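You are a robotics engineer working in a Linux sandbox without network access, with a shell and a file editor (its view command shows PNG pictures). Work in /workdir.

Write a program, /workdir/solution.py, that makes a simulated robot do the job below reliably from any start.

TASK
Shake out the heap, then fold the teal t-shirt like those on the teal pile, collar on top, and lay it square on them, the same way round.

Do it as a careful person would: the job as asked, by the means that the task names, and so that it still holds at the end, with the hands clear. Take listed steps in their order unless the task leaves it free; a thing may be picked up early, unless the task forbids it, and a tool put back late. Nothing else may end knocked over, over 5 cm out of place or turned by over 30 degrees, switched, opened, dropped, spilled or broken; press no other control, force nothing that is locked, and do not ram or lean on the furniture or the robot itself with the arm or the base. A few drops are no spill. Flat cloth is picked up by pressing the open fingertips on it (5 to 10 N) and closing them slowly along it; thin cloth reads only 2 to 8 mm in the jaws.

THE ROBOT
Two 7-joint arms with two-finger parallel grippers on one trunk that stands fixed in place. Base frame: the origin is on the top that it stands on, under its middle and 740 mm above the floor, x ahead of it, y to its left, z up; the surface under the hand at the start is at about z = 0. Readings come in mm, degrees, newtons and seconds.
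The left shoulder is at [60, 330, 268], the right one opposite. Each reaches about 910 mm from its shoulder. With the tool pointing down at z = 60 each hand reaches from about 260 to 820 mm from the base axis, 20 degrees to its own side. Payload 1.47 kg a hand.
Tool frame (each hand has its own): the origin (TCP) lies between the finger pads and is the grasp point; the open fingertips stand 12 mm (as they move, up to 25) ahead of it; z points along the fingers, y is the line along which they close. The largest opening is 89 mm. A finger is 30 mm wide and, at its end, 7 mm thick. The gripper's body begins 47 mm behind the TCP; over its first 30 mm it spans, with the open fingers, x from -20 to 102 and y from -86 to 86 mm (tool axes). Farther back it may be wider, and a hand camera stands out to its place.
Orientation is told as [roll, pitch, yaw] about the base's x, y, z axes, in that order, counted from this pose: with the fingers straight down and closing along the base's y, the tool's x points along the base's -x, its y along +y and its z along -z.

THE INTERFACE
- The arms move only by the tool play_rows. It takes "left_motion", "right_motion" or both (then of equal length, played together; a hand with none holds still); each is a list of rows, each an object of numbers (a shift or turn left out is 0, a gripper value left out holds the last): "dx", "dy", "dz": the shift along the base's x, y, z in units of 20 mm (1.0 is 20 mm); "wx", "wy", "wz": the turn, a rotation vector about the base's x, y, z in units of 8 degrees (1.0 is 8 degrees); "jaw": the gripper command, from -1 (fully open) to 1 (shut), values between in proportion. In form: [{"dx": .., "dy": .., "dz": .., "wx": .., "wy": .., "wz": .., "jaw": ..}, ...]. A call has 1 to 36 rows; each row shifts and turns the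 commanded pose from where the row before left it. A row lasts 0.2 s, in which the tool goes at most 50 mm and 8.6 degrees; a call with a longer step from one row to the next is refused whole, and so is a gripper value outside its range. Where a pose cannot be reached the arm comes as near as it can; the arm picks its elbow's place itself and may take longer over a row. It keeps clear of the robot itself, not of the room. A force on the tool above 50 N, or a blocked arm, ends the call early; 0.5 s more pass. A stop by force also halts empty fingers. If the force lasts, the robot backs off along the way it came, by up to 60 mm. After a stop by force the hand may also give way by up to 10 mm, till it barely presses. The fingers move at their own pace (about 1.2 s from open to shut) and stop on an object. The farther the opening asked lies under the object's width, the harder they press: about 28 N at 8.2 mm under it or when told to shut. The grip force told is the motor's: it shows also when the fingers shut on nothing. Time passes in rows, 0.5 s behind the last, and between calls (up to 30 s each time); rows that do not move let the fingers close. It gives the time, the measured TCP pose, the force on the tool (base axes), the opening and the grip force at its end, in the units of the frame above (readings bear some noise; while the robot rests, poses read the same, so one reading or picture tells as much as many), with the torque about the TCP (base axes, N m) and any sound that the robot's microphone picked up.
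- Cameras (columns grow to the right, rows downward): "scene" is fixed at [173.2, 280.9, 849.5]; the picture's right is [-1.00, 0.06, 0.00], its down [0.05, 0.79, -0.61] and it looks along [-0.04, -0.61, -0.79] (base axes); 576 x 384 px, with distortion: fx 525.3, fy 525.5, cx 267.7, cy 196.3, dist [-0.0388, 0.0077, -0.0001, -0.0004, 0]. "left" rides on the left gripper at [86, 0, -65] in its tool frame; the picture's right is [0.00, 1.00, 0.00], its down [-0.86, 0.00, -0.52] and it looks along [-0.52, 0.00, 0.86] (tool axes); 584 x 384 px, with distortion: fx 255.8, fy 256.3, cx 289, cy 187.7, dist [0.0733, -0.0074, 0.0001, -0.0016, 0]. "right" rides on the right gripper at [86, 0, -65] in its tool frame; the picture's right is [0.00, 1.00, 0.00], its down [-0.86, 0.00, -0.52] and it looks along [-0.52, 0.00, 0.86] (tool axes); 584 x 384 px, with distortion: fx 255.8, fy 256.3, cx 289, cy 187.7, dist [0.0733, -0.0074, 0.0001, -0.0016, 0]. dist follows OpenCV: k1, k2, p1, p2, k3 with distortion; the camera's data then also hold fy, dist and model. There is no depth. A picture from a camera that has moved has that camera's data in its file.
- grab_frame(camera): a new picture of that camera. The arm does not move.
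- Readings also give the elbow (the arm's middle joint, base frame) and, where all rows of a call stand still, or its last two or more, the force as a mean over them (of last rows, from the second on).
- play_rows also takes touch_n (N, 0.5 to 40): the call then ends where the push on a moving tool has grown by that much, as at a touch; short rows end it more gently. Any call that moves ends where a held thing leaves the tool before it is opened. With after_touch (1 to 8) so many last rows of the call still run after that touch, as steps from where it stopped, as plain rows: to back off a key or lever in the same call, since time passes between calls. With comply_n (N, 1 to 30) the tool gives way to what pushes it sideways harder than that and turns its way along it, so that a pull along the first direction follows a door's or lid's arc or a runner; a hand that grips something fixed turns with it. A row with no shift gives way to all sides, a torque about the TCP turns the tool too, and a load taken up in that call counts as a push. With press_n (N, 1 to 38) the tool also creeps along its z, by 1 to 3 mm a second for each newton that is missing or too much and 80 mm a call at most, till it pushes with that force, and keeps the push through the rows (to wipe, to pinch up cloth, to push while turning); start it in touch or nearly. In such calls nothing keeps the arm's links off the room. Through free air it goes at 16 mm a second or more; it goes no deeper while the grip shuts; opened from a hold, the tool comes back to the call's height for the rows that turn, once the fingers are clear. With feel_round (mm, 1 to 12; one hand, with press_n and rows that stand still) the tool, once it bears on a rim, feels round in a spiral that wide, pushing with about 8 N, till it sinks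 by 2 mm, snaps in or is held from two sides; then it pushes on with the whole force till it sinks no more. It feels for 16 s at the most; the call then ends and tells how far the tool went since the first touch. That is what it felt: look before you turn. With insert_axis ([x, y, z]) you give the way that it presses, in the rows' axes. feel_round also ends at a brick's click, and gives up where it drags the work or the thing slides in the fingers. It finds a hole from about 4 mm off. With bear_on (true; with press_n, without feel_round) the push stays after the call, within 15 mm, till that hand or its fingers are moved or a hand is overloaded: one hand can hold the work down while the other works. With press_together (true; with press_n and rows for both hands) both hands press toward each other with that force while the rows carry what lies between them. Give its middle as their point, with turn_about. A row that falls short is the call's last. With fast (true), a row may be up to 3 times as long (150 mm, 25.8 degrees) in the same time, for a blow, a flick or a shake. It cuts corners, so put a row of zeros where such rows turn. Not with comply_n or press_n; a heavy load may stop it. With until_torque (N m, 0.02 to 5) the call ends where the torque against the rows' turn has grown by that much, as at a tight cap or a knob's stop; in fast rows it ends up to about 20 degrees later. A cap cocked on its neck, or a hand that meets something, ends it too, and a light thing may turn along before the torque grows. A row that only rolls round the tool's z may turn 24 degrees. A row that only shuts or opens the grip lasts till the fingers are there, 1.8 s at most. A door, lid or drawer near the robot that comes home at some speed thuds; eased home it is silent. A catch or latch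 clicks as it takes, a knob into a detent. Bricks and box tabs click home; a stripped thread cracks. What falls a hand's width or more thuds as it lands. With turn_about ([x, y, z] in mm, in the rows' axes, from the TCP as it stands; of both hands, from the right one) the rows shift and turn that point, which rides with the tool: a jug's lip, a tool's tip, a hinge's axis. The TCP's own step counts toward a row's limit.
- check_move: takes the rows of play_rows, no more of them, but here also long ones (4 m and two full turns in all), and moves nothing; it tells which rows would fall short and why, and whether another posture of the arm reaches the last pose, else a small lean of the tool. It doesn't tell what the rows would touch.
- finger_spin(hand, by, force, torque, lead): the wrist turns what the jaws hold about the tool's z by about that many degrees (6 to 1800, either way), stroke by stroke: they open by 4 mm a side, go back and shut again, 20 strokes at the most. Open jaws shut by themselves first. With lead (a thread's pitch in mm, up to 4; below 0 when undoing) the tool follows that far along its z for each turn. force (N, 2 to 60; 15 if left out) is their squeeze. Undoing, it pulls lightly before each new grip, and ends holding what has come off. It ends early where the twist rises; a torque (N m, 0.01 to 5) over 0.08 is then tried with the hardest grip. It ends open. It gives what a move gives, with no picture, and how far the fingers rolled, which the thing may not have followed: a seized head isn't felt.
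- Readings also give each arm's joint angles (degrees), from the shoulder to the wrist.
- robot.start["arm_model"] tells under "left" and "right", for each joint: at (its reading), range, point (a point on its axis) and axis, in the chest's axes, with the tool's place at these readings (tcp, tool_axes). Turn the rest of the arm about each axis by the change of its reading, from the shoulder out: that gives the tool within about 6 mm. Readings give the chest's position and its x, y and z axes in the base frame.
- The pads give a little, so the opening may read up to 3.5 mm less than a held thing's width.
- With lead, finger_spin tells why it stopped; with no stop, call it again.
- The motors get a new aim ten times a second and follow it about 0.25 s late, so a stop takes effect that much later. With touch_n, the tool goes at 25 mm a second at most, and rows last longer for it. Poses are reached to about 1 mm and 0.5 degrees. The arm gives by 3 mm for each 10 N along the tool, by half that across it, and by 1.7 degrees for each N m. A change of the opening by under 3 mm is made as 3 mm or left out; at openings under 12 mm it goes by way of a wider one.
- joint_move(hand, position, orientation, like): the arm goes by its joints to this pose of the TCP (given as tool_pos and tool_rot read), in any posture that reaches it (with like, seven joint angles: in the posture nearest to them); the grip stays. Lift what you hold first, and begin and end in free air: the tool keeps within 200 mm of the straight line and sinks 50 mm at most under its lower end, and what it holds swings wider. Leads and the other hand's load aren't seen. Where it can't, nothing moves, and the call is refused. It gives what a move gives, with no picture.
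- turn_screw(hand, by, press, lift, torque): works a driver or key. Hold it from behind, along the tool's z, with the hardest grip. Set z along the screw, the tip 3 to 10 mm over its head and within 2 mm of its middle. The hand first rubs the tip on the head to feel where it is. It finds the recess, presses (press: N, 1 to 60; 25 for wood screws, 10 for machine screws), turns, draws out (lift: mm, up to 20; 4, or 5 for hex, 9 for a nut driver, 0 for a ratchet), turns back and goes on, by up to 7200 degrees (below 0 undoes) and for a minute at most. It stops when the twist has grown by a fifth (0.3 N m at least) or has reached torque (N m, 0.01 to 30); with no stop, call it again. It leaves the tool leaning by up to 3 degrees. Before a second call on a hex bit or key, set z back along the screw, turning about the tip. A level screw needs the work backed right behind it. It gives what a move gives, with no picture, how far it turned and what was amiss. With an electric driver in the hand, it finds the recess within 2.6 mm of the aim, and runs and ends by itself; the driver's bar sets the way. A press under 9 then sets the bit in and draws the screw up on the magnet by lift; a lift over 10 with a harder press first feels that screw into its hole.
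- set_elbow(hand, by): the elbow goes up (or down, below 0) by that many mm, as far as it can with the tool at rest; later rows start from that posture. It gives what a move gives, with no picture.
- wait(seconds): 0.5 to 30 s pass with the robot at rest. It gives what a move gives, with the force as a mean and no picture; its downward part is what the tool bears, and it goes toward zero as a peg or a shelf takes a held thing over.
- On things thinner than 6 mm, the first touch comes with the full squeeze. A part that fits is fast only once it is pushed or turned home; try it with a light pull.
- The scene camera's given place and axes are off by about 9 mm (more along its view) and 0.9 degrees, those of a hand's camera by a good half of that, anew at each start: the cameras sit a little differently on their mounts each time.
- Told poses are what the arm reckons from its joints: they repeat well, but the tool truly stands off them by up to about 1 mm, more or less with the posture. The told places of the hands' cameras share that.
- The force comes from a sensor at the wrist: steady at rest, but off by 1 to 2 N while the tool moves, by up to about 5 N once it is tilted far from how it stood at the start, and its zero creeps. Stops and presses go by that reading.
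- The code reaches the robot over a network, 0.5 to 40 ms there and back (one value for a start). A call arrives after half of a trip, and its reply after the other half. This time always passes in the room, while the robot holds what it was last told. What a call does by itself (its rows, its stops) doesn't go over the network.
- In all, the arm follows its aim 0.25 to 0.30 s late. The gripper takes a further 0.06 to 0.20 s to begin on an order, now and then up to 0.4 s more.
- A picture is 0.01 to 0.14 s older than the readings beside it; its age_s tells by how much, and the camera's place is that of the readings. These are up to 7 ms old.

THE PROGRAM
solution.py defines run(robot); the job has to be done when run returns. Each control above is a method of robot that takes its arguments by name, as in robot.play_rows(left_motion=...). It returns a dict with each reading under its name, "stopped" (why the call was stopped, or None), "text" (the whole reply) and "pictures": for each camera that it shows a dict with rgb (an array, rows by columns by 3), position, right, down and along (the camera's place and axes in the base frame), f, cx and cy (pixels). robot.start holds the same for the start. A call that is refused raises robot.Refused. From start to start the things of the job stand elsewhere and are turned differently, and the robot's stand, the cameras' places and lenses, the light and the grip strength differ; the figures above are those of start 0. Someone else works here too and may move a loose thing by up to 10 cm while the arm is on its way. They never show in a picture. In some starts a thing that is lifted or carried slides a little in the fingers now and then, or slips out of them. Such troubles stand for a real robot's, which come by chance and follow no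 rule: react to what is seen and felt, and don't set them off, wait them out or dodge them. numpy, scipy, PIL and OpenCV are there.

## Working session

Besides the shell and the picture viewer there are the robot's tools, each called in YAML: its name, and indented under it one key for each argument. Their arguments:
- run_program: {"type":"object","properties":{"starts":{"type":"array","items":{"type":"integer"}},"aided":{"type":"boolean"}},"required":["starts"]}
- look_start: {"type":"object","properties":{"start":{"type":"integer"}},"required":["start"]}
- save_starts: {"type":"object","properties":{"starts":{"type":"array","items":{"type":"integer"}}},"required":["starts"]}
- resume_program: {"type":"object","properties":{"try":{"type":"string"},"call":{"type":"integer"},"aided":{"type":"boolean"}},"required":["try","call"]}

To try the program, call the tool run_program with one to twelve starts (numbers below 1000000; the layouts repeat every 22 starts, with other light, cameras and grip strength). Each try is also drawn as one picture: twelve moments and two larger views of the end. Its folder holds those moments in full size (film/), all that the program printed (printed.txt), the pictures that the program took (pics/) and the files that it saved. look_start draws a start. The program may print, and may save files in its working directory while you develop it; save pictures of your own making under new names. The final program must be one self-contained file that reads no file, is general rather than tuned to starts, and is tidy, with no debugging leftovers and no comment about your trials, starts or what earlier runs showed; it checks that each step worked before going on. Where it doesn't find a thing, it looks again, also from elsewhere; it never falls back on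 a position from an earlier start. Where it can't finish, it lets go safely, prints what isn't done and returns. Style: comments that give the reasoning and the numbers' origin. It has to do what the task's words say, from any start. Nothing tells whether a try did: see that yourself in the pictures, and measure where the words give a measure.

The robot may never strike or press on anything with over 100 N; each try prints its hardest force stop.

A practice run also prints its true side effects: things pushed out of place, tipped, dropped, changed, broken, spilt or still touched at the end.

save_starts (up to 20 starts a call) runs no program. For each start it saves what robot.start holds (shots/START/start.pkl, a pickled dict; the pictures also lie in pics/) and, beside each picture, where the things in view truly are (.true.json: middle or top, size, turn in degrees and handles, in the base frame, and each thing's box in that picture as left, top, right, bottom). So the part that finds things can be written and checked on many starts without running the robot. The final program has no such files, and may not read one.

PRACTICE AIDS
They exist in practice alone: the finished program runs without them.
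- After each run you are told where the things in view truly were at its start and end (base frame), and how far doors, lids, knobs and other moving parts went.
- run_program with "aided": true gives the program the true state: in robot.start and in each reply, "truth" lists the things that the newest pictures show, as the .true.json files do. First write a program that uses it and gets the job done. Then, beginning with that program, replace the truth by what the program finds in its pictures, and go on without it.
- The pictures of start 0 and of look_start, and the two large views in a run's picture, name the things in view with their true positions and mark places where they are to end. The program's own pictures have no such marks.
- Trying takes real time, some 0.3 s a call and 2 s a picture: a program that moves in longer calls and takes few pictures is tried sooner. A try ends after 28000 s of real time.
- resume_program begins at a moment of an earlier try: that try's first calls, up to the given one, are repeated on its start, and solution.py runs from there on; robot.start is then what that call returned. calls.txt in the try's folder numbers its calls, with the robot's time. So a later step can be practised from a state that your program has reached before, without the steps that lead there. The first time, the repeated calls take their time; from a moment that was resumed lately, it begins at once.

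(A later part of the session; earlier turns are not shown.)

```bash
cd /workdir/dev; cat a_base.py b_view.py
```

```text
import collections
import itertools

import cv2
import numpy as np
from scipy import ndimage as ndi
from scipy.optimize import least_squares
from scipy.spatial.transform import Rotation

HANDS = ("left", "right")
SIDE = {"left": 1, "right": -1}
OTHER = {"left": "right", "right": "left"}
OPEN = 88.8
DOWN = np.diag([-1.0, 1.0, -1.0])
UP = np.array([0.0, 0.0, 1.0])


def note(*a):
    HOOK[0](*a)


HOOK = [lambda *a: None]


class Trouble(Exception):
    """A step didn't work; the text says which."""


def unit(v):
    v = np.asarray(v, float)
    return v / max(np.linalg.norm(v), 1e-9)


def norm(v):
    return np.linalg.norm(v, axis=-1)


def heading(v):
    return np.degrees(np.arctan2(v[1], v[0]))


def way(angle):
    return np.array([np.cos(np.radians(angle)), np.sin(np.radians(angle))])


def wrap(angle):
    return (angle + 180.0) % 360.0 - 180.0


def at(xy, z):
    return np.array([xy[0], xy[1], z], float)


def turned(rotvec):
    return Rotation.from_rotvec(rotvec, degrees=True).as_matrix()


def rotation(angle):
    c, s = way(angle)
    return np.array([[c, -s], [s, c]])


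class Pose:
    """A tool pose: place, yaw about the vertical (not wrapped, so that a path knows which way the wrist
    winds) and lean, a level vector that says to where and by how many degrees the fingers swing from straight down."""

    def __init__(self, p, yaw, lean=(0.0, 0.0)):
        self.p, self.yaw, self.lean = np.array(p, float), float(yaw), np.array(lean, float)

    def axes(self):
        return turned([self.lean[1], -self.lean[0], 0]) @ turned([0, 0, self.yaw]) @ DOWN

    def but(self, p=None, z=None, yaw=None, lean=None, by=None):
        q = Pose(self.p if p is None else p, self.yaw if yaw is None else yaw, self.lean if lean is None else lean)
        if z is not None:
            q.p[2] = z
        if by is not None:
            q.p += by
        return q

    def spun(self, yaw):
        """The same pose turned about the vertical, lean and all."""
        return Pose(self.p, yaw, rotation(yaw - self.yaw) @ self.lean)

    def back(self, distance):
        return self.but(by=-distance * self.axes()[:, 2])

    def points(self, in_tool):
        return self.p + np.asarray(in_tool, float) @ self.axes().T

    def toward(self, other, s):
        return Pose(self.p + s * (other.p - self.p), self.yaw + s * (other.yaw - self.yaw),
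                    self.lean + s * (other.lean - self.lean))

    @staticmethod
    def of(p, axes, near_yaw):
        z = axes[:, 2]
        lean = unit(z[:2]) * np.degrees(np.arccos(np.clip(-z[2], -1, 1)))
        y = (turned([-lean[1], lean[0], 0]) @ axes)[:, 1]
        return Pose(p, near_yaw + wrap(heading(y) - 90 - near_yaw), lean)

    def __repr__(self):
        return f"<{np.round(self.p)} {self.yaw:.0f} {np.round(self.lean)}>"


def jaw(gap):
    return float(np.clip(1 - 2 * gap / OPEN, -1, 1))


def row(a, b):
    turn = Rotation.from_matrix(b.axes() @ a.axes().T).as_rotvec(degrees=True)
    return dict(zip(("dx", "dy", "dz", "wx", "wy", "wz"), map(float, np.r_[(b.p - a.p) / 20, turn / 8])))


def between(paths, step, turn_step):
    """Cuts the hands' paths (lists of poses, the n-th of each at the same moment) into even steps."""
    def count(a, b):
        turn = max(np.hypot(b.yaw - a.yaw, norm(b.lean - a.lean)),
                   np.degrees(Rotation.from_matrix(b.axes() @ a.axes().T).magnitude()))
        return int(max(1, np.ceil(norm(b.p - a.p) / step), np.ceil(turn / turn_step)))

    counts = np.max([[count(a, b) for a, b in zip(p, p[1:])] for p in paths.values()], axis=0)
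    return {h: p[:1] + [a.toward(b, (i + 1) / n) for a, b, n in zip(p, p[1:], counts) for i in range(n)]
            for h, p in paths.items()}


class Chain:
    """One arm's kinematics, from the model in robot.start."""

    def __init__(self, model, chest):
        self.zero = np.array(model["at"])
        self.axis = np.array([unit(a) for a in model["axis"]])
        self.point = np.array(model["point"]) + chest
        self.tcp = np.array(model["tcp"]) + chest
        self.tool = np.array(model["tool_axes"]).T
        self.range = np.array(model["range"])
        self.foot = self.point[0, :2]

    def forward(self, q):
        turn, shift, axes, points = np.eye(3), np.zeros(3), [], []
        for a, p, r in zip(self.axis, self.point, turned(self.axis * (q - self.zero)[:, None])):
            axes.append(turn @ a)
            points.append(turn @ p + shift)
            shift, turn = shift + turn @ (p - r @ p), turn @ r
        return turn @ self.tcp + shift, turn @ self.tool, np.array(axes), np.array(points)

    def inverse(self, pose):
        """Joint angles with the elbow up and the upper arm untwisted."""
        sense = self.axis[0, 2]
        bearing = heading(pose.p[:2] - self.foot)
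        q = np.array([sense * bearing, -20, 0, 120, 0, 80, -sense * wrap(pose.yaw - bearing - 180)])
        for _ in range(60):
            p, axes, spin, points = self.forward(q)
            miss = np.r_[pose.p - p, 200 * Rotation.from_matrix(pose.axes() @ axes.T).as_rotvec(), -50 * np.radians(q[2])]
            jac = np.vstack([np.cross(spin, p - points).T, 200 * spin.T, 50 * np.eye(7)[2]])
            step = np.linalg.solve(jac.T @ jac + 50 * np.eye(7), jac.T @ miss)
            q = np.clip(q + np.degrees(step * min(1, 0.25 / np.abs(step).max())), *self.range.T)
        return q


# The hand as balls (x, y, z, radius in the tool's axes): knuckles, camera, motor, flange, wrist.
BALLS = np.array([[0, 0, -10, 25], [0, 42, -68, 34], [0, -42, -68, 34], [72, 0, -72, 34], [0, 0, -120, 52],
                  [0, 0, -190, 50], [0, 0, -265, 60.0]])


def hands_apart(a, b):
    centres = [pose.points(BALLS[:, :3]) for pose in (a, b)]
    return (norm(centres[0][:, None] - centres[1]) - BALLS[:, 3] - BALLS[:, 3:]).min()


class Arms:
    """Moves the two hands and keeps the poses that they were last told."""

    def __init__(self, robot):
        self.robot, self.reply = robot, robot.start
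        chest = np.array(robot.start["chest position"])
        self.chain = {h: Chain(robot.start["arm_model"][h], chest) for h in HANDS}
        self.foot = {h: self.chain[h].foot for h in HANDS}
        self.pose = {}
        for h in HANDS:
            self.pose[h] = self.measured(h)

    def measured(self, hand):
        p = np.array(self.reply[hand + "_tool_pos"])
        axes = Rotation.from_euler("xyz", self.reply[hand + "_tool_rot"], degrees=True).as_matrix() @ DOWN
        near = self.pose[hand].yaw if hand in self.pose else 0.0
        return Pose.of(p, axes, near)

    def gap(self, hand):
        return self.reply[hand + "_finger_gap"]

    def force(self, hand):
        return np.array(self.reply[hand + "_contact_force"])

    def play(self, rows, **options):
        self.reply = self.robot.play_rows(**{h + "_motion": r for h, r in rows.items()}, **options)
        note("play", self, len(next(iter(rows.values()))), options)
        if self.reply["stopped"] or "press_n" in options or "out of reach" in self.reply["text"]:
            self.pose.update({h: self.measured(h) for h in rows})
            return False
        return True

    def from_here(self, paths):
        return {h: [self.pose[h]] + (p if isinstance(p, list) else [p]) for h, p in paths.items()}

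    def wound(self, hand, pose):
        """About how far the last joint stands from the middle of its range at a pose."""
        return pose.yaw - heading(pose.p[:2] - self.foot[hand]) - 180 * SIDE[hand]

    def can(self, paths):
        """Whether the arms reach all of these paths; None where the wrists or the hands' nearness rule them out."""
        paths = self.from_here(paths)
        if any(abs(self.wound(h, pose)) > 170 for h, path in paths.items() for pose in path[1:]):
            note("can: wrist")
            return None
        fine = between(paths, 40, 15)
        count = len(next(iter(fine.values())))
        pairs = zip(*(fine.get(h, [self.pose[h]] * count) for h in HANDS))
        if min(hands_apart(a, b) for a, b in pairs) < min(12, hands_apart(*self.pose.values())):
            note("can: hands too near")
            return None
        for scale in (1.5, 2, 3, 5):
            if len(next(iter(fine.values()))) > 37:
                fine = between(paths, 40 * scale, 15 * scale)
        rows = {h + "_motion": [row(a, b) for a, b in zip(p, p[1:])][:36] for h, p in fine.items()}
        try:
            text = self.robot.check_move(**rows)["text"]
        except self.robot.Refused as why:
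            note("can: refused", why)
            return False
        if "short" in text:
            note("can:", text[:150])
        return "short" not in text

    def move(self, paths, gaps=None, step=45.0, **options):
        """Plays lists of poses; says whether the hands got to the end."""
        stops = between(self.from_here(paths), step, 8.0)
        rows = {h: [row(a, b) for a, b in zip(p, p[1:])] for h, p in stops.items()}
        for h, gap in (gaps or {}).items():
            rows[h][:3][-1]["jaw"] = jaw(gap)
        total = len(next(iter(rows.values())))
        for i in range(0, total, 36):
            goals = {h: stops[h][min(i + 36, total)] for h in rows}
            self.pose.update(goals)
            if not self.play({h: r[i:i + 36] for h, r in rows.items()}, **options):
                for h in rows:
                    nearest = min(stops[h][i:i + 37], key=lambda s: norm(s.p - self.pose[h].p) + abs(wrap(s.yaw - self.pose[h].yaw)))
                    self.pose[h].yaw = nearest.yaw + wrap(self.pose[h].yaw - nearest.yaw)
                if self.reply["stopped"] or max(norm(self.pose[h].p - goals[h].p) for h in rows) > 8:
                    return False
        return True

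    def go(self, paths, gaps=None, step=45.0):
        if not self.move(paths, gaps, step):
            raise Trouble("a move ended early: " + (self.reply["stopped"] or "out of reach"))

    def swing(self, hand, pose):
        """Goes by the joints into a posture with the elbow up."""
        like = self.chain[hand].inverse(pose)
        angles = Rotation.from_matrix(pose.axes() @ DOWN).as_euler("xyz", degrees=True)
        try:
            self.reply = self.robot.joint_move(hand=hand, position=pose.p.tolist(), orientation=angles.tolist(),
                                               like=like.tolist())
        except self.robot.Refused as why:
            note("refused", hand, pose, why)
            return self.move({hand: pose})
        self.pose[hand] = pose
        self.pose[hand] = self.measured(hand)
        note("swing", self, np.round(like))
        return not self.reply["stopped"]

    def untwist(self, hand):
        """Rows let the elbow creep sideways, toward the wall; this sets it upright again."""
        if abs(self.reply[hand + "_joint angles"][2]) > 10:
            self.swing(hand, self.pose[hand])

    def fingers(self, gaps):
        self.play({h: [{"jaw": jaw(g)}] for h, g in gaps.items()})
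from a_base import *

CELL = 2.0
MAP_X, MAP_Y = np.meshgrid(np.arange(-160, 700, CELL), np.arange(-800, 640, CELL), indexing="ij")


class View:
    """A picture with its camera, whose place and axes are put right by the mount's measured error."""

    def __init__(self, picture, mount=np.zeros(6)):
        self.rgb = np.asarray(picture["rgb"])
        told = np.array([picture["right"], picture["down"], picture["along"]], float)
        self.at = np.array(picture["position"], float) + mount[3:] @ told
        self.axes = turned(mount[:3]).T @ told
        self.lens = np.array([[picture["f"], 0, picture["cx"]], [0, picture.get("fy", picture["f"]), picture["cy"]], [0, 0, 1.0]])
        self.dist = np.array(picture.get("dist", np.zeros(5)), float)
        self.smooth = cv2.GaussianBlur(self.rgb.astype(np.float32), (0, 0), 0.7)

    def pixel(self, points):
        c = (np.asarray(points, float) - self.at) @ self.axes.T
        depth = np.maximum(c[..., 2], 1e-3)
        x, y = c[..., 0] / depth, c[..., 1] / depth
        k1, k2, p1, p2, k3 = self.dist
        r2 = np.minimum(x * x + y * y, 3.0)
        grow = 1 + r2 * (k1 + r2 * (k2 + r2 * k3))
        u = x * grow + 2 * p1 * x * y + p2 * (r2 + 2 * x * x)
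        v = y * grow + p1 * (r2 + 2 * y * y) + 2 * p2 * x * y
        return np.stack([u * self.lens[0, 0] + self.lens[0, 2], v * self.lens[1, 1] + self.lens[1, 2]], -1)

    def rays(self, pixels):
        """The pixels' directions in the camera's axes."""
        flat = cv2.undistortPoints(np.asarray(pixels, float).reshape(-1, 1, 2), self.lens, self.dist).reshape(-1, 2)
        return np.c_[flat, np.ones(len(flat))]

    def plan(self, z):
        """The picture as a map of the level z; black where it shows nothing."""
        uv = self.pixel(np.dstack([MAP_X, MAP_Y, np.full(MAP_X.shape, z)])).astype(np.float32)
        return cv2.remap(self.smooth, uv[..., 0], uv[..., 1], cv2.INTER_LINEAR)


def teal(plan):
    red, green = plan[..., 0], plan[..., 1]
    return (green - red) / (green + red + 20) > 0.2


def orange(plan):
    red, green = plan[..., 0], plan[..., 1]
    return (red - green) / (green + red + 20) > 0.15


def yellow(plan):
    green, blue = plan[..., 1], plan[..., 2]
    return ((green - blue) / (green + blue + 20) > 0.2) & ~orange(plan) & ~teal(plan)


def shirts(plan):
    """Teal cloth with its print, which in places comes within a few mm of a fold."""
    cloth = teal(plan)
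    print_ = yellow(plan) & ndi.binary_dilation(cloth, iterations=12)
    near_print = ndi.binary_dilation(ndi.binary_opening(print_), iterations=42)
    bridged = cv2.morphologyEx(cloth.astype(np.uint8), cv2.MORPH_CLOSE, cv2.getStructuringElement(cv2.MORPH_ELLIPSE, (31, 31)))
    return cloth | print_ | (near_print & (bridged > 0))


def cells(xy):
    return (np.asarray(xy, float) - [MAP_X[0, 0], MAP_Y[0, 0]]) / CELL


def places(mask):
    return np.c_[MAP_X[mask], MAP_Y[mask]]


def disc(centre, radius):
    return np.hypot(MAP_X - centre[0], MAP_Y - centre[1]) < radius


def patches(mask, least):
    """The mask's connected parts of at least so many square mm, the largest first, with their holes filled."""
    labels, n = ndi.label(ndi.binary_opening(mask))
    sizes = np.bincount(labels.ravel())[1:] * CELL ** 2
    return [ndi.binary_fill_holes(labels == i + 1) for i in np.argsort(-sizes) if sizes[i] >= least]


def outline(mask):
    rings = cv2.findContours(mask.astype(np.uint8), cv2.RETR_EXTERNAL, cv2.CHAIN_APPROX_NONE)[0]
    return max(rings, key=len)[:, 0, ::-1] * CELL + [MAP_X[0, 0], MAP_Y[0, 0]]


def drawn(polygon, shape=MAP_X.shape):
    """A polygon, given in cells, as a mask."""
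    canvas = np.zeros(shape, np.uint8)
    return cv2.fillPoly(canvas, [np.round(polygon[:, ::-1] * 16).astype(np.int32)], 1, shift=4) > 0


def read(field, xy):
    return ndi.map_coordinates(field.astype(np.float32, copy=False), cells(np.atleast_2d(xy)).T, order=1, mode="nearest", output=float)


def inside_by(mask):
    """Distance from a mask's edge in mm, above 0 within it."""
    mask = mask.astype(np.uint8)
    inner, outer = (cv2.distanceTransform(m, cv2.DIST_L2, 5) for m in (mask, 1 - mask))
    return cv2.GaussianBlur(CELL * (inner - outer - (mask - np.float32(0.5))), (0, 0), 1)


def mount_error(pictures):
    """How a hand's camera is turned and shifted on its mount, and the points that its pictures share."""
    views = [View(p) for p in pictures]
    sift, marks = cv2.SIFT_create(contrastThreshold=0.02, enable_precise_upscale=True), []
    for view in views:
        grey = cv2.normalize(cv2.cvtColor(view.rgb, cv2.COLOR_RGB2GRAY), None, 0, 255, cv2.NORM_MINMAX)
        keys, looks = sift.detectAndCompute(grey, None)
        pixels = np.array([k.pt for k in keys])
        marks.append((pixels, view.rays(pixels), np.sqrt(looks / looks.sum(1, keepdims=True))))
    pairs = [(i, j, *marks[i][1][m.queryIdx], *marks[j][1][m.trainIdx])
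             for i, j in itertools.combinations(range(len(views)), 2)
             for m, second in cv2.BFMatcher().knnMatch(marks[i][2], marks[j][2], k=2)
             if m.distance < 0.75 * second.distance and norm(marks[i][0][m.queryIdx] - marks[j][0][m.trainIdx]) > 6]
    pairs = np.array(pairs).reshape(-1, 8)
    first, second = pairs[:, :2].astype(int).T
    eyes, axes = np.array([v.at for v in views]), np.array([v.axes for v in views])

    def meeting(mount):
        eye = eyes + mount[3:] @ axes
        a, b = (np.einsum("ni,nij->nj", rays @ turned(mount[:3]).T, axes[k])
                for rays, k in ((pairs[:, 2:5], first), (pairs[:, 5:], second)))
        normal, base = np.cross(a, b), eye[second] - eye[first]
        size = norm(normal) + 1e-9
        distance = (np.cross(base, b) * normal).sum(1) / size ** 2
        return (base * normal).sum(1) / size, eye[first] + distance[:, None] * a, distance, size

    mount = np.zeros(6)
    miss, _, distance, _ = meeting(mount)
    sound = (np.abs(miss) < 40) & (distance > 150) & (distance < 1000)
    for scale in (8, 2, 0.7):
        mount = least_squares(lambda m: np.r_[meeting(m)[0][sound], 2 * m[:3], 0.3 * m[3:]], mount, loss="cauchy", f_scale=scale).x
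    miss, points, _, size = meeting(mount)
    return mount, points[sound & (np.abs(miss) < 1.5) & (size > 0.2)]
```

```bash
cd /workdir/dev; cat c_shape.py d_cell.py
```

```text
from b_view import *

# The flat shirt in its own axes: u across from the middle, v down from the neck's two points.
NECK, SHOULDER, CUFF_TOP, CUFF_LOW, ARMPIT, HEM = np.array([[57, 0], [150, 46], [264, 113], [214, 211], [173, 198], [173, 468.0]])
LENGTH = HEM[1]
MIDDLE = np.array([0.0, 215.0])


def both_sides(half):
    half = np.array(half)
    return np.vstack([[0, 14], half, half[::-1] * [-1, 1]])


def along(polygon, step=8.0):
    """Evenly spaced points on a polygon's edge."""
    ring = np.vstack([polygon, polygon[:1]])
    run = np.r_[0, np.cumsum(norm(np.diff(ring, axis=0)))]
    marks = np.arange(0, run[-1], step)
    return np.c_[np.interp(marks, run, ring[:, 0]), np.interp(marks, run, ring[:, 1])]


SHIRT = both_sides([NECK, SHOULDER, CUFF_TOP, CUFF_LOW, ARMPIT, HEM])
BODY = both_sides([NECK, SHOULDER, ARMPIT, HEM])
EDGE = along(SHIRT, 6)


Spot = collections.namedtuple("Spot", "xy outward down sure")


class Sight:
    """What a picture from above shows of the shirt."""

    def __init__(self, mask, known, gear, print_):
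        self.mask, self.known, self.gear, self.print_, self.printed = mask, known, gear, print_, len(print_) * CELL ** 2
        self.area = mask.sum() * CELL ** 2
        self.field = inside_by(mask)
        self.sure = inside_by(known)

    def drawn_in(self, xy, depth):
        """The nearest place that lies so deep within the outline."""
        deep = places(self.field >= depth)
        return xy if read(self.field, xy)[0] >= depth or not len(deep) else deep[norm(deep - xy).argmin()]

    def peak(self, guess, direction):
        """The point near a guess where the outline peaks in a direction, or None."""
        ring = outline(self.mask)
        near = ring[norm(ring - guess) < 45]
        if not len(near):
            return None
        tip = near[(near @ direction).argmax()]
        flanks = ring[np.abs(norm(ring - tip) - 26) < 4]
        return tip if ((tip - flanks) @ direction).min() > 3 and read(self.sure, tip)[0] > 10 else None

    def corners(self):
        """The outline's corners: tip, outward direction and sharpness (0 at a straight edge, 1 at a right angle)."""
        ring, cloth = outline(self.mask), places(self.mask)
        filled = 0
        for radius in (11, 22):
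            round_ = cv2.getStructuringElement(cv2.MORPH_ELLIPSE, (2 * radius + 1,) * 2).astype(np.float32)
            filled = filled + read(cv2.filter2D(self.mask.astype(np.float32), -1, round_ / round_.sum()), ring) / 2
        sharp = 4 * (0.53 - filled)
        peaks = (sharp == ndi.maximum_filter1d(sharp, 25, mode="wrap")) & (sharp > 0.2) & (read(self.sure, ring) > 10)
        return [(tip, unit(tip - cloth[norm(cloth - tip) < 40].mean(0)), s) for tip, s in zip(ring[peaks], sharp[peaks])]


class Lie:
    """How the shirt lies: flat but for one straight fold."""

    def __init__(self, turn, offset, x, y, facing):
        self.numbers = np.array([turn, offset, x, y, facing], float)
        self.turn, self.offset, self.origin, self.frame = rotation(turn), offset, np.array([x, y]), rotation(facing)
        self.match = 0.0

    def beyond(self, uv):
        """Shirt points in the fold's axes: how far from it (below 0 on the flap), how far along it."""
        return (np.atleast_2d(uv) - MIDDLE) @ self.turn.T + [self.offset, 0]

    def place(self, uv):
        q = self.beyond(uv)
        return np.c_[np.abs(q[:, 0]), q[:, 1]] @ self.frame.T + self.origin

    def direction(self, uv, step):
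        """On the table, the direction of a step from a shirt point."""
        return unit(self.place(uv + unit(step))[0] - self.place(uv)[0])

    def covered(self, uv):
        """How deep each point lies within the part on the fold's other side."""
        twins = (self.beyond(uv) * [-1, 1] - [self.offset, 0]) @ self.turn + MIDDLE
        return np.array([cv2.pointPolygonTest(SHIRT.astype(np.float32), (u, v), True) for u, v in twins.tolist()])

    def crease(self):
        """The fold's two ends as shirt points, the left one first."""
        q = self.beyond(EDGE)
        on = np.abs(q[:, 0]) < max(q[:, 0].min(), 0) + 14
        return EDGE[on][[q[on, 1].argmax(), q[on, 1].argmin()]]

    def mask(self):
        q = self.beyond(SHIRT)
        far = (MAP_X - self.origin[0]) * self.frame[0, 0] + (MAP_Y - self.origin[1]) * self.frame[1, 0] > 0
        return far & (drawn(cells(q @ self.frame.T + self.origin)) | drawn(cells(q * [-1, 1] @ self.frame.T + self.origin)))

    def refined(self, sight):
        lie = self
        for scale in (12, 5):
            bare = EDGE[(lie.covered(EDGE) < 0) & (read(sight.sure, lie.place(EDGE)) > 6)]
            crease = np.c_[np.zeros(30), np.linspace(*lie.beyond(lie.crease())[:, 1], 30)]
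            crease = crease[read(sight.sure, crease @ lie.frame.T + lie.origin) > 6]
            start = lie.numbers

            def miss(numbers):
                trial = Lie(*numbers)
                points = np.vstack([trial.place(bare), crease @ trial.frame.T + trial.origin])
                return np.r_[read(sight.field, points), [0.2, 0.1, 0.1, 0.1, 1.0] * (numbers - start)]

            lie = Lie(*least_squares(miss, start, loss="cauchy", f_scale=scale, x_scale=[1, 4, 4, 4, 1], max_nfev=30).x)
        model = lie.mask()
        lie.match = (model & sight.mask & sight.known).sum() / max(1, ((model | sight.mask) & sight.known).sum())
        return lie

    def spot(self, sight, uv):
        """Where a shirt point lies and whether the outline near it bears that out; None if it doesn't lie free."""
        centre, near = self.place(uv)[0], EDGE[norm(EDGE - uv) < 110]
        points = self.place(near)
        points = points[(self.covered(near) < 0) & (read(sight.sure, points) > 4)] - centre
        if self.covered(uv)[0] > -22 or read(sight.sure, centre)[0] < 15 or len(points) < 0.3 * len(near):
            return None

        def miss(move):
            return read(sight.field, points @ rotation(move[2]).T + centre + move[:2])

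        move = np.zeros(3)
        for scale in (10, 3):
            move = least_squares(lambda m: np.r_[miss(m), [0.1, 0.1, 0.25] * m], move, loss="cauchy", f_scale=scale).x
        agree = np.sum(np.abs(miss(move)) < 6) / max(len(points), 0.6 * len(near))
        sure = agree > 0.65 and norm(move[:2]) < 50 and abs(move[2]) < 25
        xy = sight.drawn_in(centre + sure * move[:2], 17)
        note("spot", np.array(uv), xy, move, agree)
        across, down = (rotation(sure * move[2]) @ self.direction(uv, step) for step in ([np.sign(uv[0]), 0], [0, 1]))
        return Spot(xy, across, down, sure) if norm(xy - centre) < 70 else None


def fold_through(left, right):
    """The turn and offset of the lie whose fold runs through the shirt points that the two hands held."""
    turn = 90 - heading(left - right)
    offset = ((MIDDLE - left) @ rotation(turn).T)[0]
    return (turn, offset) if offset >= 0 else (-turn, -offset)


class Matcher:
    STEP, DEEP, WIDE = 8.0, 68, 84

    def __init__(self):
        lies, excess, due = [], [], []
        for turn in range(0, 360, 5):
            for offset in range(0, 290, 10):
                lie = Lie(turn, offset, 0, 0, 0)
                ends = lie.beyond(lie.crease())
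                if np.ptp(ends[:, 1]) > 180 and ends[:, 0].min() < 14:
                    mid = ends[:, 1].mean()
                    whole, body = (self.raster(lie.beyond(p) - [0, mid]) for p in (SHIRT, BODY))
                    lies.append((turn, offset, mid, np.ptp(ends[:, 1])))
                    due.append(0.5 * (whole + body))
                    excess.append(1 - whole - due[-1])
        self.lies, self.excess, self.due = np.array(lies), np.array(excess, np.float32), np.array(due, np.float32)

    def raster(self, q):
        fine = drawn(q / (self.STEP / 2) + [2 * self.DEEP - 0.5, self.WIDE - 0.5], (4 * self.DEEP, 2 * self.WIDE))
        fine = fine[2 * self.DEEP:] | fine[:2 * self.DEEP][::-1]
        return fine.reshape(self.DEEP, 2, self.WIDE, 2).mean((1, 3), dtype=np.float32).ravel()

    def fit(self, sight, left, right, expected=None):
        """The lie that best explains a sight, with its fold near the line between these two points."""
        origin, facing = (left + right) / 2, heading(left - right) - 90
        b, a = np.meshgrid(np.arange(-7, self.DEEP + 7) + 0.5, np.arange(-8, self.WIDE + 8) - self.WIDE / 2 + 0.5, indexing="ij")
        grid = self.STEP * np.c_[b.ravel(), a.ravel()] @ rotation(facing).T + origin
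        seen, known = (read(ndi.uniform_filter(m.astype(np.float32), 4), grid).reshape(b.shape).astype(np.float32)
                       for m in (sight.mask & sight.known, sight.known))
        shifts = np.array(list(itertools.product(range(15), range(17))))
        seen_at, known_at = (np.array([m[i:i + self.DEEP, j:j + self.WIDE].ravel() for i, j in shifts]) for m in (seen, known))
        shifts = self.STEP * (shifts - [7, 8])
        cost = self.excess @ seen_at.T + self.due @ known_at.T + (seen.sum() - seen_at.sum(1))
        cost += (norm(shifts) / 10) ** 2 + ((self.lies[:, 3:] - norm(left - right) - 45) / 15) ** 2
        if expected:
            cost += (wrap(self.lies[:, :1] - expected[0]) / 2) ** 2 + ((self.lies[:, 1:2] - expected[1]) / 6) ** 2
        found = []
        for _ in range(1 if expected else 3):
            k, s = np.unravel_index(cost.argmin(), cost.shape)
            turn, offset, mid, _ = self.lies[k]
            found.append(Lie(turn, offset, *(origin + rotation(facing) @ (shifts[s] - [0, mid])), facing).refined(sight))
            cost[np.abs(wrap(self.lies[:, 0] - turn)) <= 20] = np.inf
        return max(found, key=lambda lie: lie.match)


class Block:
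    """A folded shirt's rectangle: its middle, the heading toward its collar, and its length and width."""

    def __init__(self, middle, toward_collar, size):
        self.middle, self.heading, self.size = np.array(middle, float), toward_collar, np.array(size, float)
        self.frame = rotation(toward_collar)

    def point(self, ahead, aside):
        return self.middle + self.frame @ [ahead, aside]

    def local(self, xy):
        return (xy - self.middle) @ self.frame

    def outside(self, xy):
        """How far points lie outside the rectangle, below 0 within it."""
        return (np.abs(self.local(xy)) - self.size / 2).max(-1)

    def corners(self, margin=0.0):
        return np.array([[1, 1], [1, -1], [-1, -1], [-1, 1]]) * (self.size / 2 + margin) @ self.frame.T + self.middle

    def mask(self, margin):
        return drawn(cells(self.corners(margin)))

    def moved(self, shift, turn=0.0):
        return Block(self.middle + shift, self.heading + turn, self.size)

    def fitted(self, field):
        """The rectangle of this size whose edges best follow an outline."""
        def miss(n):
            return read(field, along(self.moved(n[:2], n[2]).corners()))

        n = least_squares(miss, np.zeros(3), loss="cauchy", f_scale=4, diff_step=None, x_scale=[1, 1, 0.5]).x
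        return self.moved(n[:2], n[2])

    def __repr__(self):
        return f"<{np.round(self.middle)} {self.heading:.1f} {np.round(self.size)}>"


class Folded(Block):
    """The rectangle that a picture shows, how well the cloth fills it, and where the print lies on it."""

    def __init__(self, mask, gear, about):
        cloth, ring = places(mask), outline(mask)
        angles = about + np.arange(-45, 45, 0.5)
        boxes = [np.percentile(cloth[::5] @ rotation(a), [1.5, 98.5], axis=0) for a in angles]
        best = np.argmin([(high - low).prod() for low, high in boxes])
        low, high = np.percentile(cloth @ rotation(angles[best]), [1.5, 98.5], axis=0)
        super().__init__(rotation(angles[best]) @ (low + high) / 2, angles[best], (high - low) / 0.97)
        self.filled = len(cloth) * CELL ** 2 / self.size.prod()
        self.sticks_out = self.outside(ring).max()
        self.gear = self.local(gear.mean(0)) if len(gear) > 400 else None

    def __repr__(self):
        return Block.__repr__(self) + f" fill {self.filled:.2f} out {self.sticks_out:.0f} gear {self.gear}"
from c_shape import *

PILE_SIZE, PILE_GEAR, PILE_TOP = np.array([222.0, 197.0]), np.array([-45.0, 19.0]), 41.0


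def looking_down(p, yaw):
    """The hand's camera looks 31 degrees off the fingers, so this lean sets it straight down."""
    return Pose(p, yaw, -31 * way(yaw))


def ready(hand):
    return Pose([300, 270 * SIDE[hand], 290], 90 * SIDE[hand])


def aside(hand):
    return Pose([330, 400 * SIDE[hand], 400], 90 * SIDE[hand], (0, -20 * SIDE[hand]))


def overhead(hand):
    return looking_down([280, 170 * SIDE[hand], 530], 90 * SIDE[hand])


def approach(pose):
    return [pose.back(130), pose]


def gears(plan):
    """The middles of the yellow gears that show on teal cloth."""
    return [places(gear).mean(0) for gear in patches(yellow(plan) & shirts(plan), 1500)]


class Grip:
    """Where to pinch, along which heading the jaws shut, by how many degrees that may be off, from what opening,
    and how high the cloth's bed lies."""

    def __init__(self, xy, across, play, opening=56.0, level=0.0):
        self.xy, self.across, self.play, self.opening, self.level = np.array(xy, float), across, play, opening, level


class Cell:
    """The work place, and the looks and grips that all steps use."""

    def __init__(self, robot):
        self.robot, self.arms = robot, Arms(robot)
        self.mount = {h: np.zeros(6) for h in HANDS}
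        self.far, self.pile = None, None
        self.held = []

    def picture(self, hand):
        reply = self.robot.grab_frame(camera=hand)
        note("look", reply["pictures"][hand], reply.get("truth"), self.mount[hand])
        return reply["pictures"][hand]

    def look(self, hand):
        return View(self.picture(hand), self.mount[hand])

    def survey(self):
        arms, points = self.arms, []
        arms.swing("right", ready("right").but(by=[0, -100, 100]))
        for hand in HANDS:
            s, pictures = SIDE[hand], [self.robot.start["pictures"][hand]]
            arms.swing(hand, looking_down([380, 160 * s, 420], 30 * s))
            pictures.append(self.picture(hand))
            for pose in (Pose([330, 20 * s, 380], 90 * s, (20, -31 * s)), overhead(hand), looking_down([380, 100 * s, 420], 150 * s)):
                arms.go({hand: pose})
                pictures.append(self.picture(hand))
            self.mount[hand], shared = mount_error(pictures)
            points.append(shared)
            arms.go({hand: ready(hand).but(by=[0, 60 * s, 60])})
        x, _, z = np.vstack(points).T
        feet = (x - 0.57 * z)[(z > 15) & (z < 270) & (x > 380)]
        self.far = np.median(feet)
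        note("survey", self.mount["left"], self.mount["right"], self.far, len(feet))

    def pile_view(self, shift=(0, 0)):
        above = np.array([260.0, -520.0]) if self.pile is None else np.maximum(self.pile.middle, [200, -540])
        yaw = -270 if above[1] < -390 else -90
        above[1] = min(above[1], -440) if yaw == -270 else above[1]
        goal = looking_down(at(above + shift + 40 * way(yaw), 380), yaw)
        on_the_way = [looking_down([330, -400, 390], -190)] if abs(self.arms.pose["right"].yaw - yaw) > 130 else []
        self.arms.go({"right": on_the_way + [goal]}, {"right": OPEN})
        return self.look("right")

    def find_pile(self):
        for shift in ((0, 0), (70, 80), (0, 120)):
            plan = self.pile_view(shift).plan(PILE_TOP - 3)
            cloth = shirts(plan)
            field = inside_by(cloth)
            guesses = [Block(gear - rotation(angle) @ PILE_GEAR, angle, PILE_SIZE) for gear in gears(plan)
                       if gear[1] < -200 or self.pile and norm(gear - self.pile.middle) < 120 for angle in range(-180, 180, 3)]
            scores = [np.mean(np.exp(-(read(field, along(guess.corners())) / 14) ** 2)) for guess in guesses]
            if scores and max(scores) > 0.4:
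                self.pile = guesses[np.argmax(scores)].fitted(inside_by(ndi.binary_fill_holes(cloth)))
                note("pile", self.pile, max(scores))
                return
        raise Trouble("the pile isn't seen")

    def sight(self, hand, level, unsure=None):
        """The shirt as a hand sees it from where it is."""
        view = self.look(hand)
        plan = view.plan(level)
        known = (MAP_X < self.far + 12) & ~self.pile.mask(14) & (plan.sum(2) > 0)
        shown = known.copy()
        other = self.arms.pose[OTHER[hand]]
        for centre, radius in zip(other.points(BALLS[:, :3]), BALLS[:, 3]):
            if centre[2] < view.at[2] - 100:
                scale = view.at[2] / (view.at[2] - centre[2])
                known &= ~disc(view.at + scale * (centre - view.at), 1.25 * scale * radius)
        found = patches(shirts(plan * shown[..., None]), 6000)
        if not found:
            return None
        inner = ndi.binary_erosion(found[0], iterations=3)
        light = plan[..., 0] > 1.8 * np.median(plan[found[0], 0])
        return Sight(found[0], known if unsure is None else known & ~unsure, places(inner & yellow(plan)), places(inner & light & ~teal(plan)))

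    def roomy(self, pose, opening):
        """Whether the gripper's body clears the table and the leaflets."""
        wide = 44 + opening / 2
        x, _, z = pose.points([[-20, wide, -47], [-20, -wide, -47], [20, wide, -47], [20, -wide, -47], [102, 30, -47],
                               [102, -30, -47], [15, opening / 2 + 8, 22], [-15, opening / 2 + 8, 22],
                               [15, -opening / 2 - 8, 22], [-15, -opening / 2 - 8, 22]]).T
        return z[:6].min() > 14 and (x - 0.57 * np.maximum(z, 0)).max() < self.far - 5

    def pinch_poses(self, hand, grip, yaw_wanted):
        """The tool poses for a grip with their costs, the most natural first."""
        foot, found = self.arms.foot[hand], []
        reach = norm(grip.xy - foot)
        for half, off, tilt in itertools.product(range(-4, 5), np.unique(grip.play * np.linspace(-1, 1, 5)),
                                                 (0, 12, -12, 22, -22, 32, -32)):
            yaw, lean = grip.across - 90 + 180 * half + off, np.radians(abs(tilt))
            pose = Pose(at(grip.xy, 10 + 21 * np.cos(lean) + 15 * np.sin(lean)), yaw, tilt * way(yaw))
            if abs(self.arms.wound(hand, pose)) > 158:
                continue
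            wrist = norm(pose.back(269).p[:2] - foot)
            if 185 < wrist < 720 and wrist > min(reach - 30, 330) and self.roomy(pose, grip.opening):
                cost = abs(yaw - yaw_wanted) / 70 + abs(off) / 20 + abs(tilt) / 14 + max(0, 225 - wrist) / 15
                found.append((cost, pose.but(by=grip.level * UP)))
        return sorted(found, key=lambda option: option[0])

    def plan_pinch(self, grips, yaws, then):
        """Poses for the grips from which the paths that then(poses) gives can be gone, or None."""
        options = [self.pinch_poses(h, g, yaws[h])[:24] for h, g in grips.items()]
        patience = 100
        for choice in sorted(itertools.product(*options), key=lambda c: sum(cost for cost, _ in c)):
            poses = dict(self.arms.pose, **{h: pose for h, (_, pose) in zip(grips, choice)})
            if hands_apart(*poses.values()) < 15:
                continue
            after = then(poses)
            verdict = self.arms.can({h: (approach(poses[h]) if h in grips else [poses[h]] * 2) + after[h] for h in after})
            if verdict:
                return {h: poses[h] for h in grips}
            patience -= 1 if verdict is None else 20
            if patience <= 0:
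                break
        note("no plan", [(h, g.xy, round(g.across), len(o)) for (h, g), o in zip(grips.items(), options)])
        return None

    def pinch(self, poses, grips):
        note("pinch", poses)
        self.arms.go({h: approach(p) for h, p in poses.items()}, {h: grips[h].opening for h in poses})
        self.arms.play({h: [{}, {}, {"jaw": 1}, {}] for h in poses}, press_n=5)
        self.held += list(poses)
        self.check_grips()

    def check_grips(self):
        empty = [h for h in self.held if self.arms.gap(h) < 1.2]
        if empty:
            raise Trouble(f"the {empty[0]} hand holds no cloth")

    def let_go(self, hands, opening=48.0):
        self.arms.fingers({h: max(opening, self.arms.gap(h)) for h in hands})
        self.held = [h for h in self.held if h not in hands]

    def get_clear(self, hand):
        """Frees a hand that can't go straight home: some step off the cloth, then by the joints."""
        arms = self.arms
        outward, own_side = at(unit(arms.pose[hand].p[:2] - arms.foot[hand]), 0), at([0, SIDE[hand]], 0)
        for step in (120 * UP, 90 * outward + 90 * UP, 150 * own_side + 30 * UP, 90 * outward + 30 * UP, 40 * UP):
            if arms.pose[hand].p[2] < 160 and arms.can({hand: arms.pose[hand].but(by=step)}):
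                arms.move({hand: arms.pose[hand].but(by=step)})
        return arms.swing(hand, ready(hand))

    def withdraw(self, goals):
        """Takes empty hands up and out of the work to these poses."""
        arms = self.arms
        goals = {h: goal for h, goal in goals.items() if norm(arms.pose[h].p - goal.p) > 5}
        if not goals:
            return
        between_hands = arms.pose["left"].p - arms.pose["right"].p
        apart = unit(between_hands) * max(0, 250 - norm(between_hands)) / 2
        for out in (90, 35):
            raised = {h: arms.pose[h].back(out if arms.pose[h].p[2] < 200 else 0) for h in goals}
            clear = {h: raised[h].but(by=SIDE[h] * apart) for h in goals}
            paths = {h: [raised[h], clear[h], clear[h].toward(goal, 0.5).but(z=max(220, arms.pose[h].p[2])), goal]
                     for h, goal in goals.items()}
            if arms.can(paths) and arms.move(paths, dict.fromkeys(goals, OPEN)):
                break
        else:
            waiting = sorted(goals, key=lambda h: -norm(arms.pose[h].p[:2] - arms.foot[h]))
            for hand in 3 * waiting:
                if hand in waiting and self.get_clear(hand):
                    waiting.remove(hand)
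            if waiting:
                raise Trouble(f"the {waiting[0]} arm can't get clear")
            arms.go(goals)
        for hand in goals:
            arms.untwist(hand)
```

```bash
cd /workdir/dev; cat dbg.py mock.py t_mock2.py t_open.py last.sh top.py story.py; ls /workdir /workdir/* | head -120
```

```text
import time, pickle, os, sys, numpy as np
import a_base
from c_shape import Block
np.set_printoptions(suppress=True,precision=1,linewidth=170,legacy='1.25')
T0=time.time(); N=[0]; TRUTH=[None]; LOG=[None]; JOB=[None]
def note(tag,*a):
    if LOG[0] is None: LOG[0]=open('log.txt','w',buffering=1)
    f=LOG[0]
    if tag in('play','swing'):
        l=a[0].reply
        print(f"[{time.time()-T0:.0f}|{l['clock']}|c{a[0].robot._n-1}] {tag}",*a[1:],file=f)
        for h in('left','right'): print('    ',h[0],a[0].measured(h),'F',l[h+'_contact_force'],'gap',l[h+'_finger_gap'],l[h+'_grip_force'],[round(x) for x in l[h+'_joint angles']],file=f)
        ex=[x for x in l['text'].split('\n') if not x.startswith(('left_','right_','chest','clock','left joints','right joints','stops so far'))]
        if ex and ex[0] and not 'changed by as much' in ex[0]: print('  !! ',ex,file=f)
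    elif tag=='job': JOB[0]=a[0]
    elif tag=='scene':
        r=a[0].grab_frame(camera='scene'); note('look',r['pictures']['scene'],r.get('truth'),np.zeros(6))
    elif tag=='look':
        N[0]+=1; TRUTH[0]=a[1]
        pickle.dump((a[0],a[1],a[2]),open(f'v{N[0]:03d}.pkl','wb'))
        t=[t for t in a[1] or [] if t['name']=='teal t-shirt']
        j=JOB[0]
        print('look',N[0],f'c{j.robot._n-1}' if j else '',*( [np.array(t[0]['own_corners']).astype(int).tolist(),'neck',t[0]['neck'],t[0]['lies_open']] if t else []),file=f)
        if j: pickle.dump({k:v for k,v in j.__dict__.items() if k not in('robot','arms','matcher')}|{'pose':j.arms.pose},open(f's{N[0]:03d}.pkl','wb'))
    elif tag=='lie':
        s,l=a
        if s is None: return
        pickle.dump((np.packbits(s.mask),np.packbits(s.known),s.printed,None if l is None else (l.numbers,l.match)),open(f'l{N[0]:03d}.pkl','wb'))
        print('# lie','area',int(s.mask.sum()*4/1000),'print',s.printed,*([l.numbers,round(l.match,3),l.crease().astype(int).tolist()] if l else []),file=f)
    else: print('#',tag,*[round(float(x),2) if isinstance(x,float) else x for x in a],file=f)
def start_no(): return int(os.getcwd().split('start')[-1].split('_')[0])
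a_base.HOOK[0]=note
def restore(robot,run,look):
    """The job as it stood at that look of that run."""
    import e_job
    st=pickle.load(open(f'/workdir/shots/{int(run.split("start")[1])%22}/start.pkl','rb'))
    robot.start={**st,**robot.wait(seconds=0.5)}
    job=e_job.Job(robot); d=pickle.load(open(f'/workdir/runs/{run}/s{look:03d}.pkl','rb'))
    job.arms.pose=d.pop('pose'); job.__dict__.update(d); job.pile_home=d.get('pile_home') or job.pile; job.pile=Block(job.pile.middle,job.pile.heading,job.pile.size); note('job',job); N[0]=look-1
    return job
"""A stand-in robot that only follows rows and replays saved pictures: catches crashes before a real try."""
import sys,pickle,os,numpy as np
sys.path.insert(0,'/workdir/dev')
from a_base import *
class Mock:
    class Refused(Exception): pass
    def __init__(s,start,pics):
        s.start=pickle.load(open(f'/workdir/shots/{start}/start.pkl','rb')); s.r={k:v for k,v in s.start.items() if k not in('pictures','arm_model')}; s.r['stopped']=None; s.r['text']=''; s._n=0; s.pics=list(pics)
        s.R={h:Rotation.from_euler('xyz',s.r[h+'_tool_rot'],degrees=True) for h in HANDS}
    def play_rows(s,**k):
        s._n+=1; r=dict(s.r); r['stopped']=None
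        ls=[len(k[h+'_motion']) for h in HANDS if h+'_motion' in k]; assert len(set(ls))==1 and 1<=ls[0]<=36,ls
        for h in HANDS:
            rows=k.get(h+'_motion',[])
            if 'touch_n' in k: rows=rows[:4]; r['stopped']='changed by as much'
            for w in rows:
                d=20*np.array([w.get(x,0) for x in('dx','dy','dz')]); t=8*np.array([w.get(x,0) for x in('wx','wy','wz')]); m=3 if k.get('fast') else 1
                assert norm(d)<=50*m and norm(t)<=8.6*m,(d,t)
                r[h+'_tool_pos']=list(r[h+'_tool_pos']+d); s.R[h]=Rotation.from_rotvec(t,degrees=True)*s.R[h]
                if 'jaw' in w: r[h+'_finger_gap']=max(4.5,(1-w['jaw'])/2*OPEN)
            r[h+'_tool_rot']=list(s.R[h].as_euler('xyz',degrees=True))
        r['clock']=round(r['clock']+.2*ls[0]+.55,1); s.r=r; return r
    def joint_move(s,hand,position,orientation,like):
        s._n+=1; s.r=dict(s.r); s.r[hand+'_tool_pos']=position; s.r[hand+'_tool_rot']=orientation; s.R[hand]=Rotation.from_euler('xyz',orientation,degrees=True); return s.r
    def check_move(s,**k): s._n+=1; return {'text':'every row is in reach'}
    def grab_frame(s,camera):
        s._n+=1; p=pickle.load(open(s.pics.pop(0) if len(s.pics)>1 else s.pics[0],'rb')); return {'pictures':{camera:p[0]},'truth':p[1]}
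    def wait(s,seconds): s._n+=1; return s.r
import sys,os,traceback
d='/tmp/m_start'+sys.argv[1]; os.makedirs(d,exist_ok=True); os.chdir(d); sys.path.insert(0,'/workdir/dev'); sys.path.insert(0,'/workdir')
import dbg,mock,solution
dbg.start_no=lambda:int(sys.argv[1])
r='/workdir/runs/'
if os.environ.get('BLIND'):
    import e_job,c_shape
    e_job.Job.find_pile=lambda s:(s.pile_view(),None)[1]

R=mock.Mock(int(sys.argv[1])%22,[r+a+'.pkl' for a in sys.argv[2:]]); solution.run(R); print(R.r['clock'])
"""replays the decisions of the present code on saved looks: t_open.py run starts"""
import sys,pickle,glob,os,re; sys.path.insert(0,'/workdir/dev')
os.makedirs('/tmp/m_start0',exist_ok=True); os.chdir('/tmp/m_start0')
import a_base,mock,e_job
from e_job import *
np.set_printoptions(suppress=True,precision=0,legacy='1.25')
M=Matcher(); e_job.Matcher=lambda:M
for st in sys.argv[2].split(','):
    d=f'/workdir/runs/{sys.argv[1]}_start{st}'; log=open(d+'/log.txt').read()
    for f in sorted(glob.glob(d+'/l0*.pkl')):
        n=int(f[-7:-4]); ev=[]
        a_base.HOOK[0]=lambda t,*a:ev.append((t,a))
        R=mock.Mock(int(st)%22,[f'{d}/v{n:03d}.pkl']); j=Job(R); S=pickle.load(open(f'{d}/s{n:03d}.pkl','rb')); j.arms.pose=S.pop('pose'); j.__dict__.update(S); j.pile_home=j.pile
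        if not j.laid: continue
        if 'OLD' in os.environ and not j.laid.expected and re.search(r'# hold (shoulder|side|flip)',re.split(r'\nlook %d '%(n-1),log)[1].split('\nlook ')[0]) and j.laid.span>315:
            j.laid=j.laid._replace(expected=fold_through(SHOULDER_HOLD,HEM_HOLD) if j.held==['right'] else fold_through(HEM_HOLD,SHOULDER_HOLD)); held=j.held; 
        sp=j.laid.span; s=j.sight(OTHER[j.held[0]] if j.held else 'left',5.0,j.laid.pleats)
        try: j.open_out(s)
        except Trouble as w: ev.append(('hold',('T',str(w))))
        was=re.findall(r'# hold (\w+)',re.split(r'\nlook %d '%n,log)[1].split('\nlook ')[0])
        lie=[a[1] for t,a in ev if t=='lie'][0]
        print(st,n,'span',int(sp),'area',int(s.area/1000),'print',int(s.printed),'m',round(lie.match,2),'was',was,'now',[a for t,a in ev if t=='hold'],[{h[0]:p.p[:2].astype(int).tolist() for h,p in a[0].items()} for t,a in ev if t=='pinch'])
cd /workdir; date; d=$(ls -d runs/* | tail -1); echo $d; grep  '^#\|^look\|!!' $d/log.txt | cut -c1-${2:-190} | tail -${1:-60}; tail -3 $d/log.txt | head -1
"""top.py run:start:v ... : close view of the packet on the pile with the pile's true box (215x244) and visible box"""
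import sys,glob,pickle,cv2,numpy as np
sys.path.insert(0,'/workdir/dev')
import vis
from c_shape import *
args=sys.argv[1:]; cols=4
if '-c' in args: i=args.index('-c'); cols=int(args[i+1]); del args[i:i+2]
ims=[];lab=[];s=0.8
for a in args:
    r,sts,vs=a.split(':')
    for st in sts.split(','):
      for v in vs.split(','):
        fs=sorted(glob.glob(f'/workdir/runs/{r}_start{st}/v*.pkl')); v=int(v)
        f=fs[v] if v<0 else f'/workdir/runs/{r}_start{st}/v{v:03d}.pkl'
        c,t,m=pickle.load(open(f,'rb')); V=View(c,m); c=dict(c,position=V.at,right=V.axes[0],down=V.axes[1],along=V.axes[2])
        sh=[q for q in t or [] if q['name']=='teal t-shirt']; pl=sorted([q for q in t or [] if q['name'].startswith('folded')],key=lambda q:-q['centre'][2])
        mid=sh[0]['centre'] if sh else [300,-200,55]
        X=(mid[0]-175,mid[0]+175); Y=(mid[1]-175,mid[1]+175)
        im=vis.ortho(c,mid[2],X,Y,s,False); im=np.clip(255*(im/max(60,np.percentile(im,85)*.9))**.9,0,255).astype(np.uint8)
        P=lambda p:(int((Y[1]-p[1])/s),int((X[1]-p[0])/s))
        if pl and pl[0]['centre'][2]>20:
            for size,col in(([222,197],(0,255,255)),([244,215],(0,128,255))):
                cv2.polylines(im,[np.array([P(p) for p in Block(pl[0]['centre'][:2],pl[0]['yaw']+90,size).corners()])],True,col,1)
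        for q in sh:
            cv2.polylines(im,[np.array([P(p) for p in q['corners']])],True,(255,255,255),1)
            for k,p in enumerate(q['own_corners']+[q['neck']]): cv2.circle(im,P(p),4,[(0,0,255),(0,0,255),(255,0,255),(255,0,255),(0,255,255)][k],1)
        ims.append(im[:436,:436]); lab.append(f'{r}:{st}:{f[-7:-4]} top {sh[0]["top_z"] if sh else ""}')
vis.sheet(ims,cols,'/workdir/pics/a.png',labels=lab)
"""story.py run starts  -> one row of overhead views per start, with the fitted lie drawn"""
import sys,glob,pickle,cv2,numpy as np,re,os
sys.path.insert(0,'/workdir/dev')
import vis
from c_shape import *
args=sys.argv[1:]
def opt(k,d):
    if k in args:
        i=args.index(k); v=args[i+1]; del args[i:i+2]; return v
    return d
s=float(opt('-s',2)); cols=int(opt('-c',5)); first=int(opt('-f',11)); last=int(opt('-l',999)); X=(-20,560); Y=(-350,370)
ims=[];lab=[]
for st in args[1].split(','):
    d=f'/workdir/runs/{args[0]}_start{st}'
    log=open(d+'/log.txt').read()
    for f in sorted(glob.glob(d+'/l0*.pkl')):
        n=int(f[-7:-4])
        if not first<=n<=last: continue
        c,t,m=pickle.load(open(f'{d}/v{n:03d}.pkl','rb')); V=View(c,m); c=dict(c,position=V.at,right=V.axes[0],down=V.axes[1],along=V.axes[2])
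        im=vis.ortho(c,5,X,Y,s,False); im=np.clip(255*(im/max(60,np.percentile(im,85)*1.1))**.7,0,255).astype(np.uint8)
        P=lambda p:(int((Y[1]-p[1])/s),int((X[1]-p[0])/s))
        _,_,pr,l=pickle.load(open(f,'rb'))
        if l:
            lie=Lie(*l[0])
            for p in lie.place(EDGE)[::2]: cv2.circle(im,P(p),0,(255,255,255) if l[1]>.8 else (0,0,0),-1)
        for q in t or []:
            if q['name']=='teal t-shirt':
                for k,p in enumerate(q['own_corners']+[q['neck']]): cv2.circle(im,P(p),4,[(0,0,255),(0,0,255),(255,0,255),(255,0,255),(0,255,255)][k],1)
        seg=re.split(r'\nlook %d '%n,log)[1].split('\nlook ')[0]
        for mm in re.finditer(r'# pinch (.*)',seg):
            for h,v in re.findall(r"'(left|right)': <\[([^\]]*)\]",mm.group(1)):
                cv2.drawMarker(im,P([float(x) for x in v.split()]),(0,255,0) if h=='left' else (255,128,0),cv2.MARKER_TILTED_CROSS,10,2)
        act=' '.join(re.findall(r'# hold (\w+)',seg)+['T']*seg.count('# trouble'))
        ims.append(im); lab.append(f'{st}:{n} '+(f'{l[1]:.2f} ' if l else '')+act)
    while len(ims)%cols: ims.append(np.zeros_like(ims[0])); lab.append('')
vis.sheet(ims,cols,'/workdir/pics/a.png',labels=lab)
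/workdir/solution.py

/workdir:
dev
old
pics
runs
shots
solution.py
start0

/workdir/dev:
__pycache__
a_base.py
after.sh
b_view.py
c_shape.py
d_cell.py
dbg.py
e_job.py
elbow.py
gaps.py
last.sh
mock.py
old
orth.py
piles.pkl
sheetv.py
show.py
slab.py
story.py
t_cal.py
t_fit.py
t_mock.py
t_mock2.py
t_open.py
t_pile.py
top.py
vis.py

/workdir/old:
bot.py
dev_013
dev_023
dev_024
dev_025
exp1.py
exp2.py
exp3.py
exp_021.py
exp_022.py
kin.py

/workdir/pics:
a.png
b.png
c.png
d.png
m0.png
m1.png
s1.png
s2.png
s3.png

/workdir/runs:
002_start1
004_start2
005_start9
006_start9
007_start5
007_start6
007_start9
008_start3
008_start6
008_start7
009_start0
009_start11
009_start14
009_start15
009_start16
009_start2
009_start21
009_start3
009_start5
009_start7
009_start8
009_start9
010_start0
010_start16
010_start2
010_start3
010_start5
010_start9
011_start2
012_start0
012_start16
012_start21
012_start3
012_start7
012_start9
013_start0
013_start10
013_start12
013_start14
013_start16
013_start2
013_start3
013_start5
013_start7
013_start9
014_start14
015_start9
016_start14
017_start14
018_start14
019_start14
020_start14
021_start14
022_start14
023_start14
```

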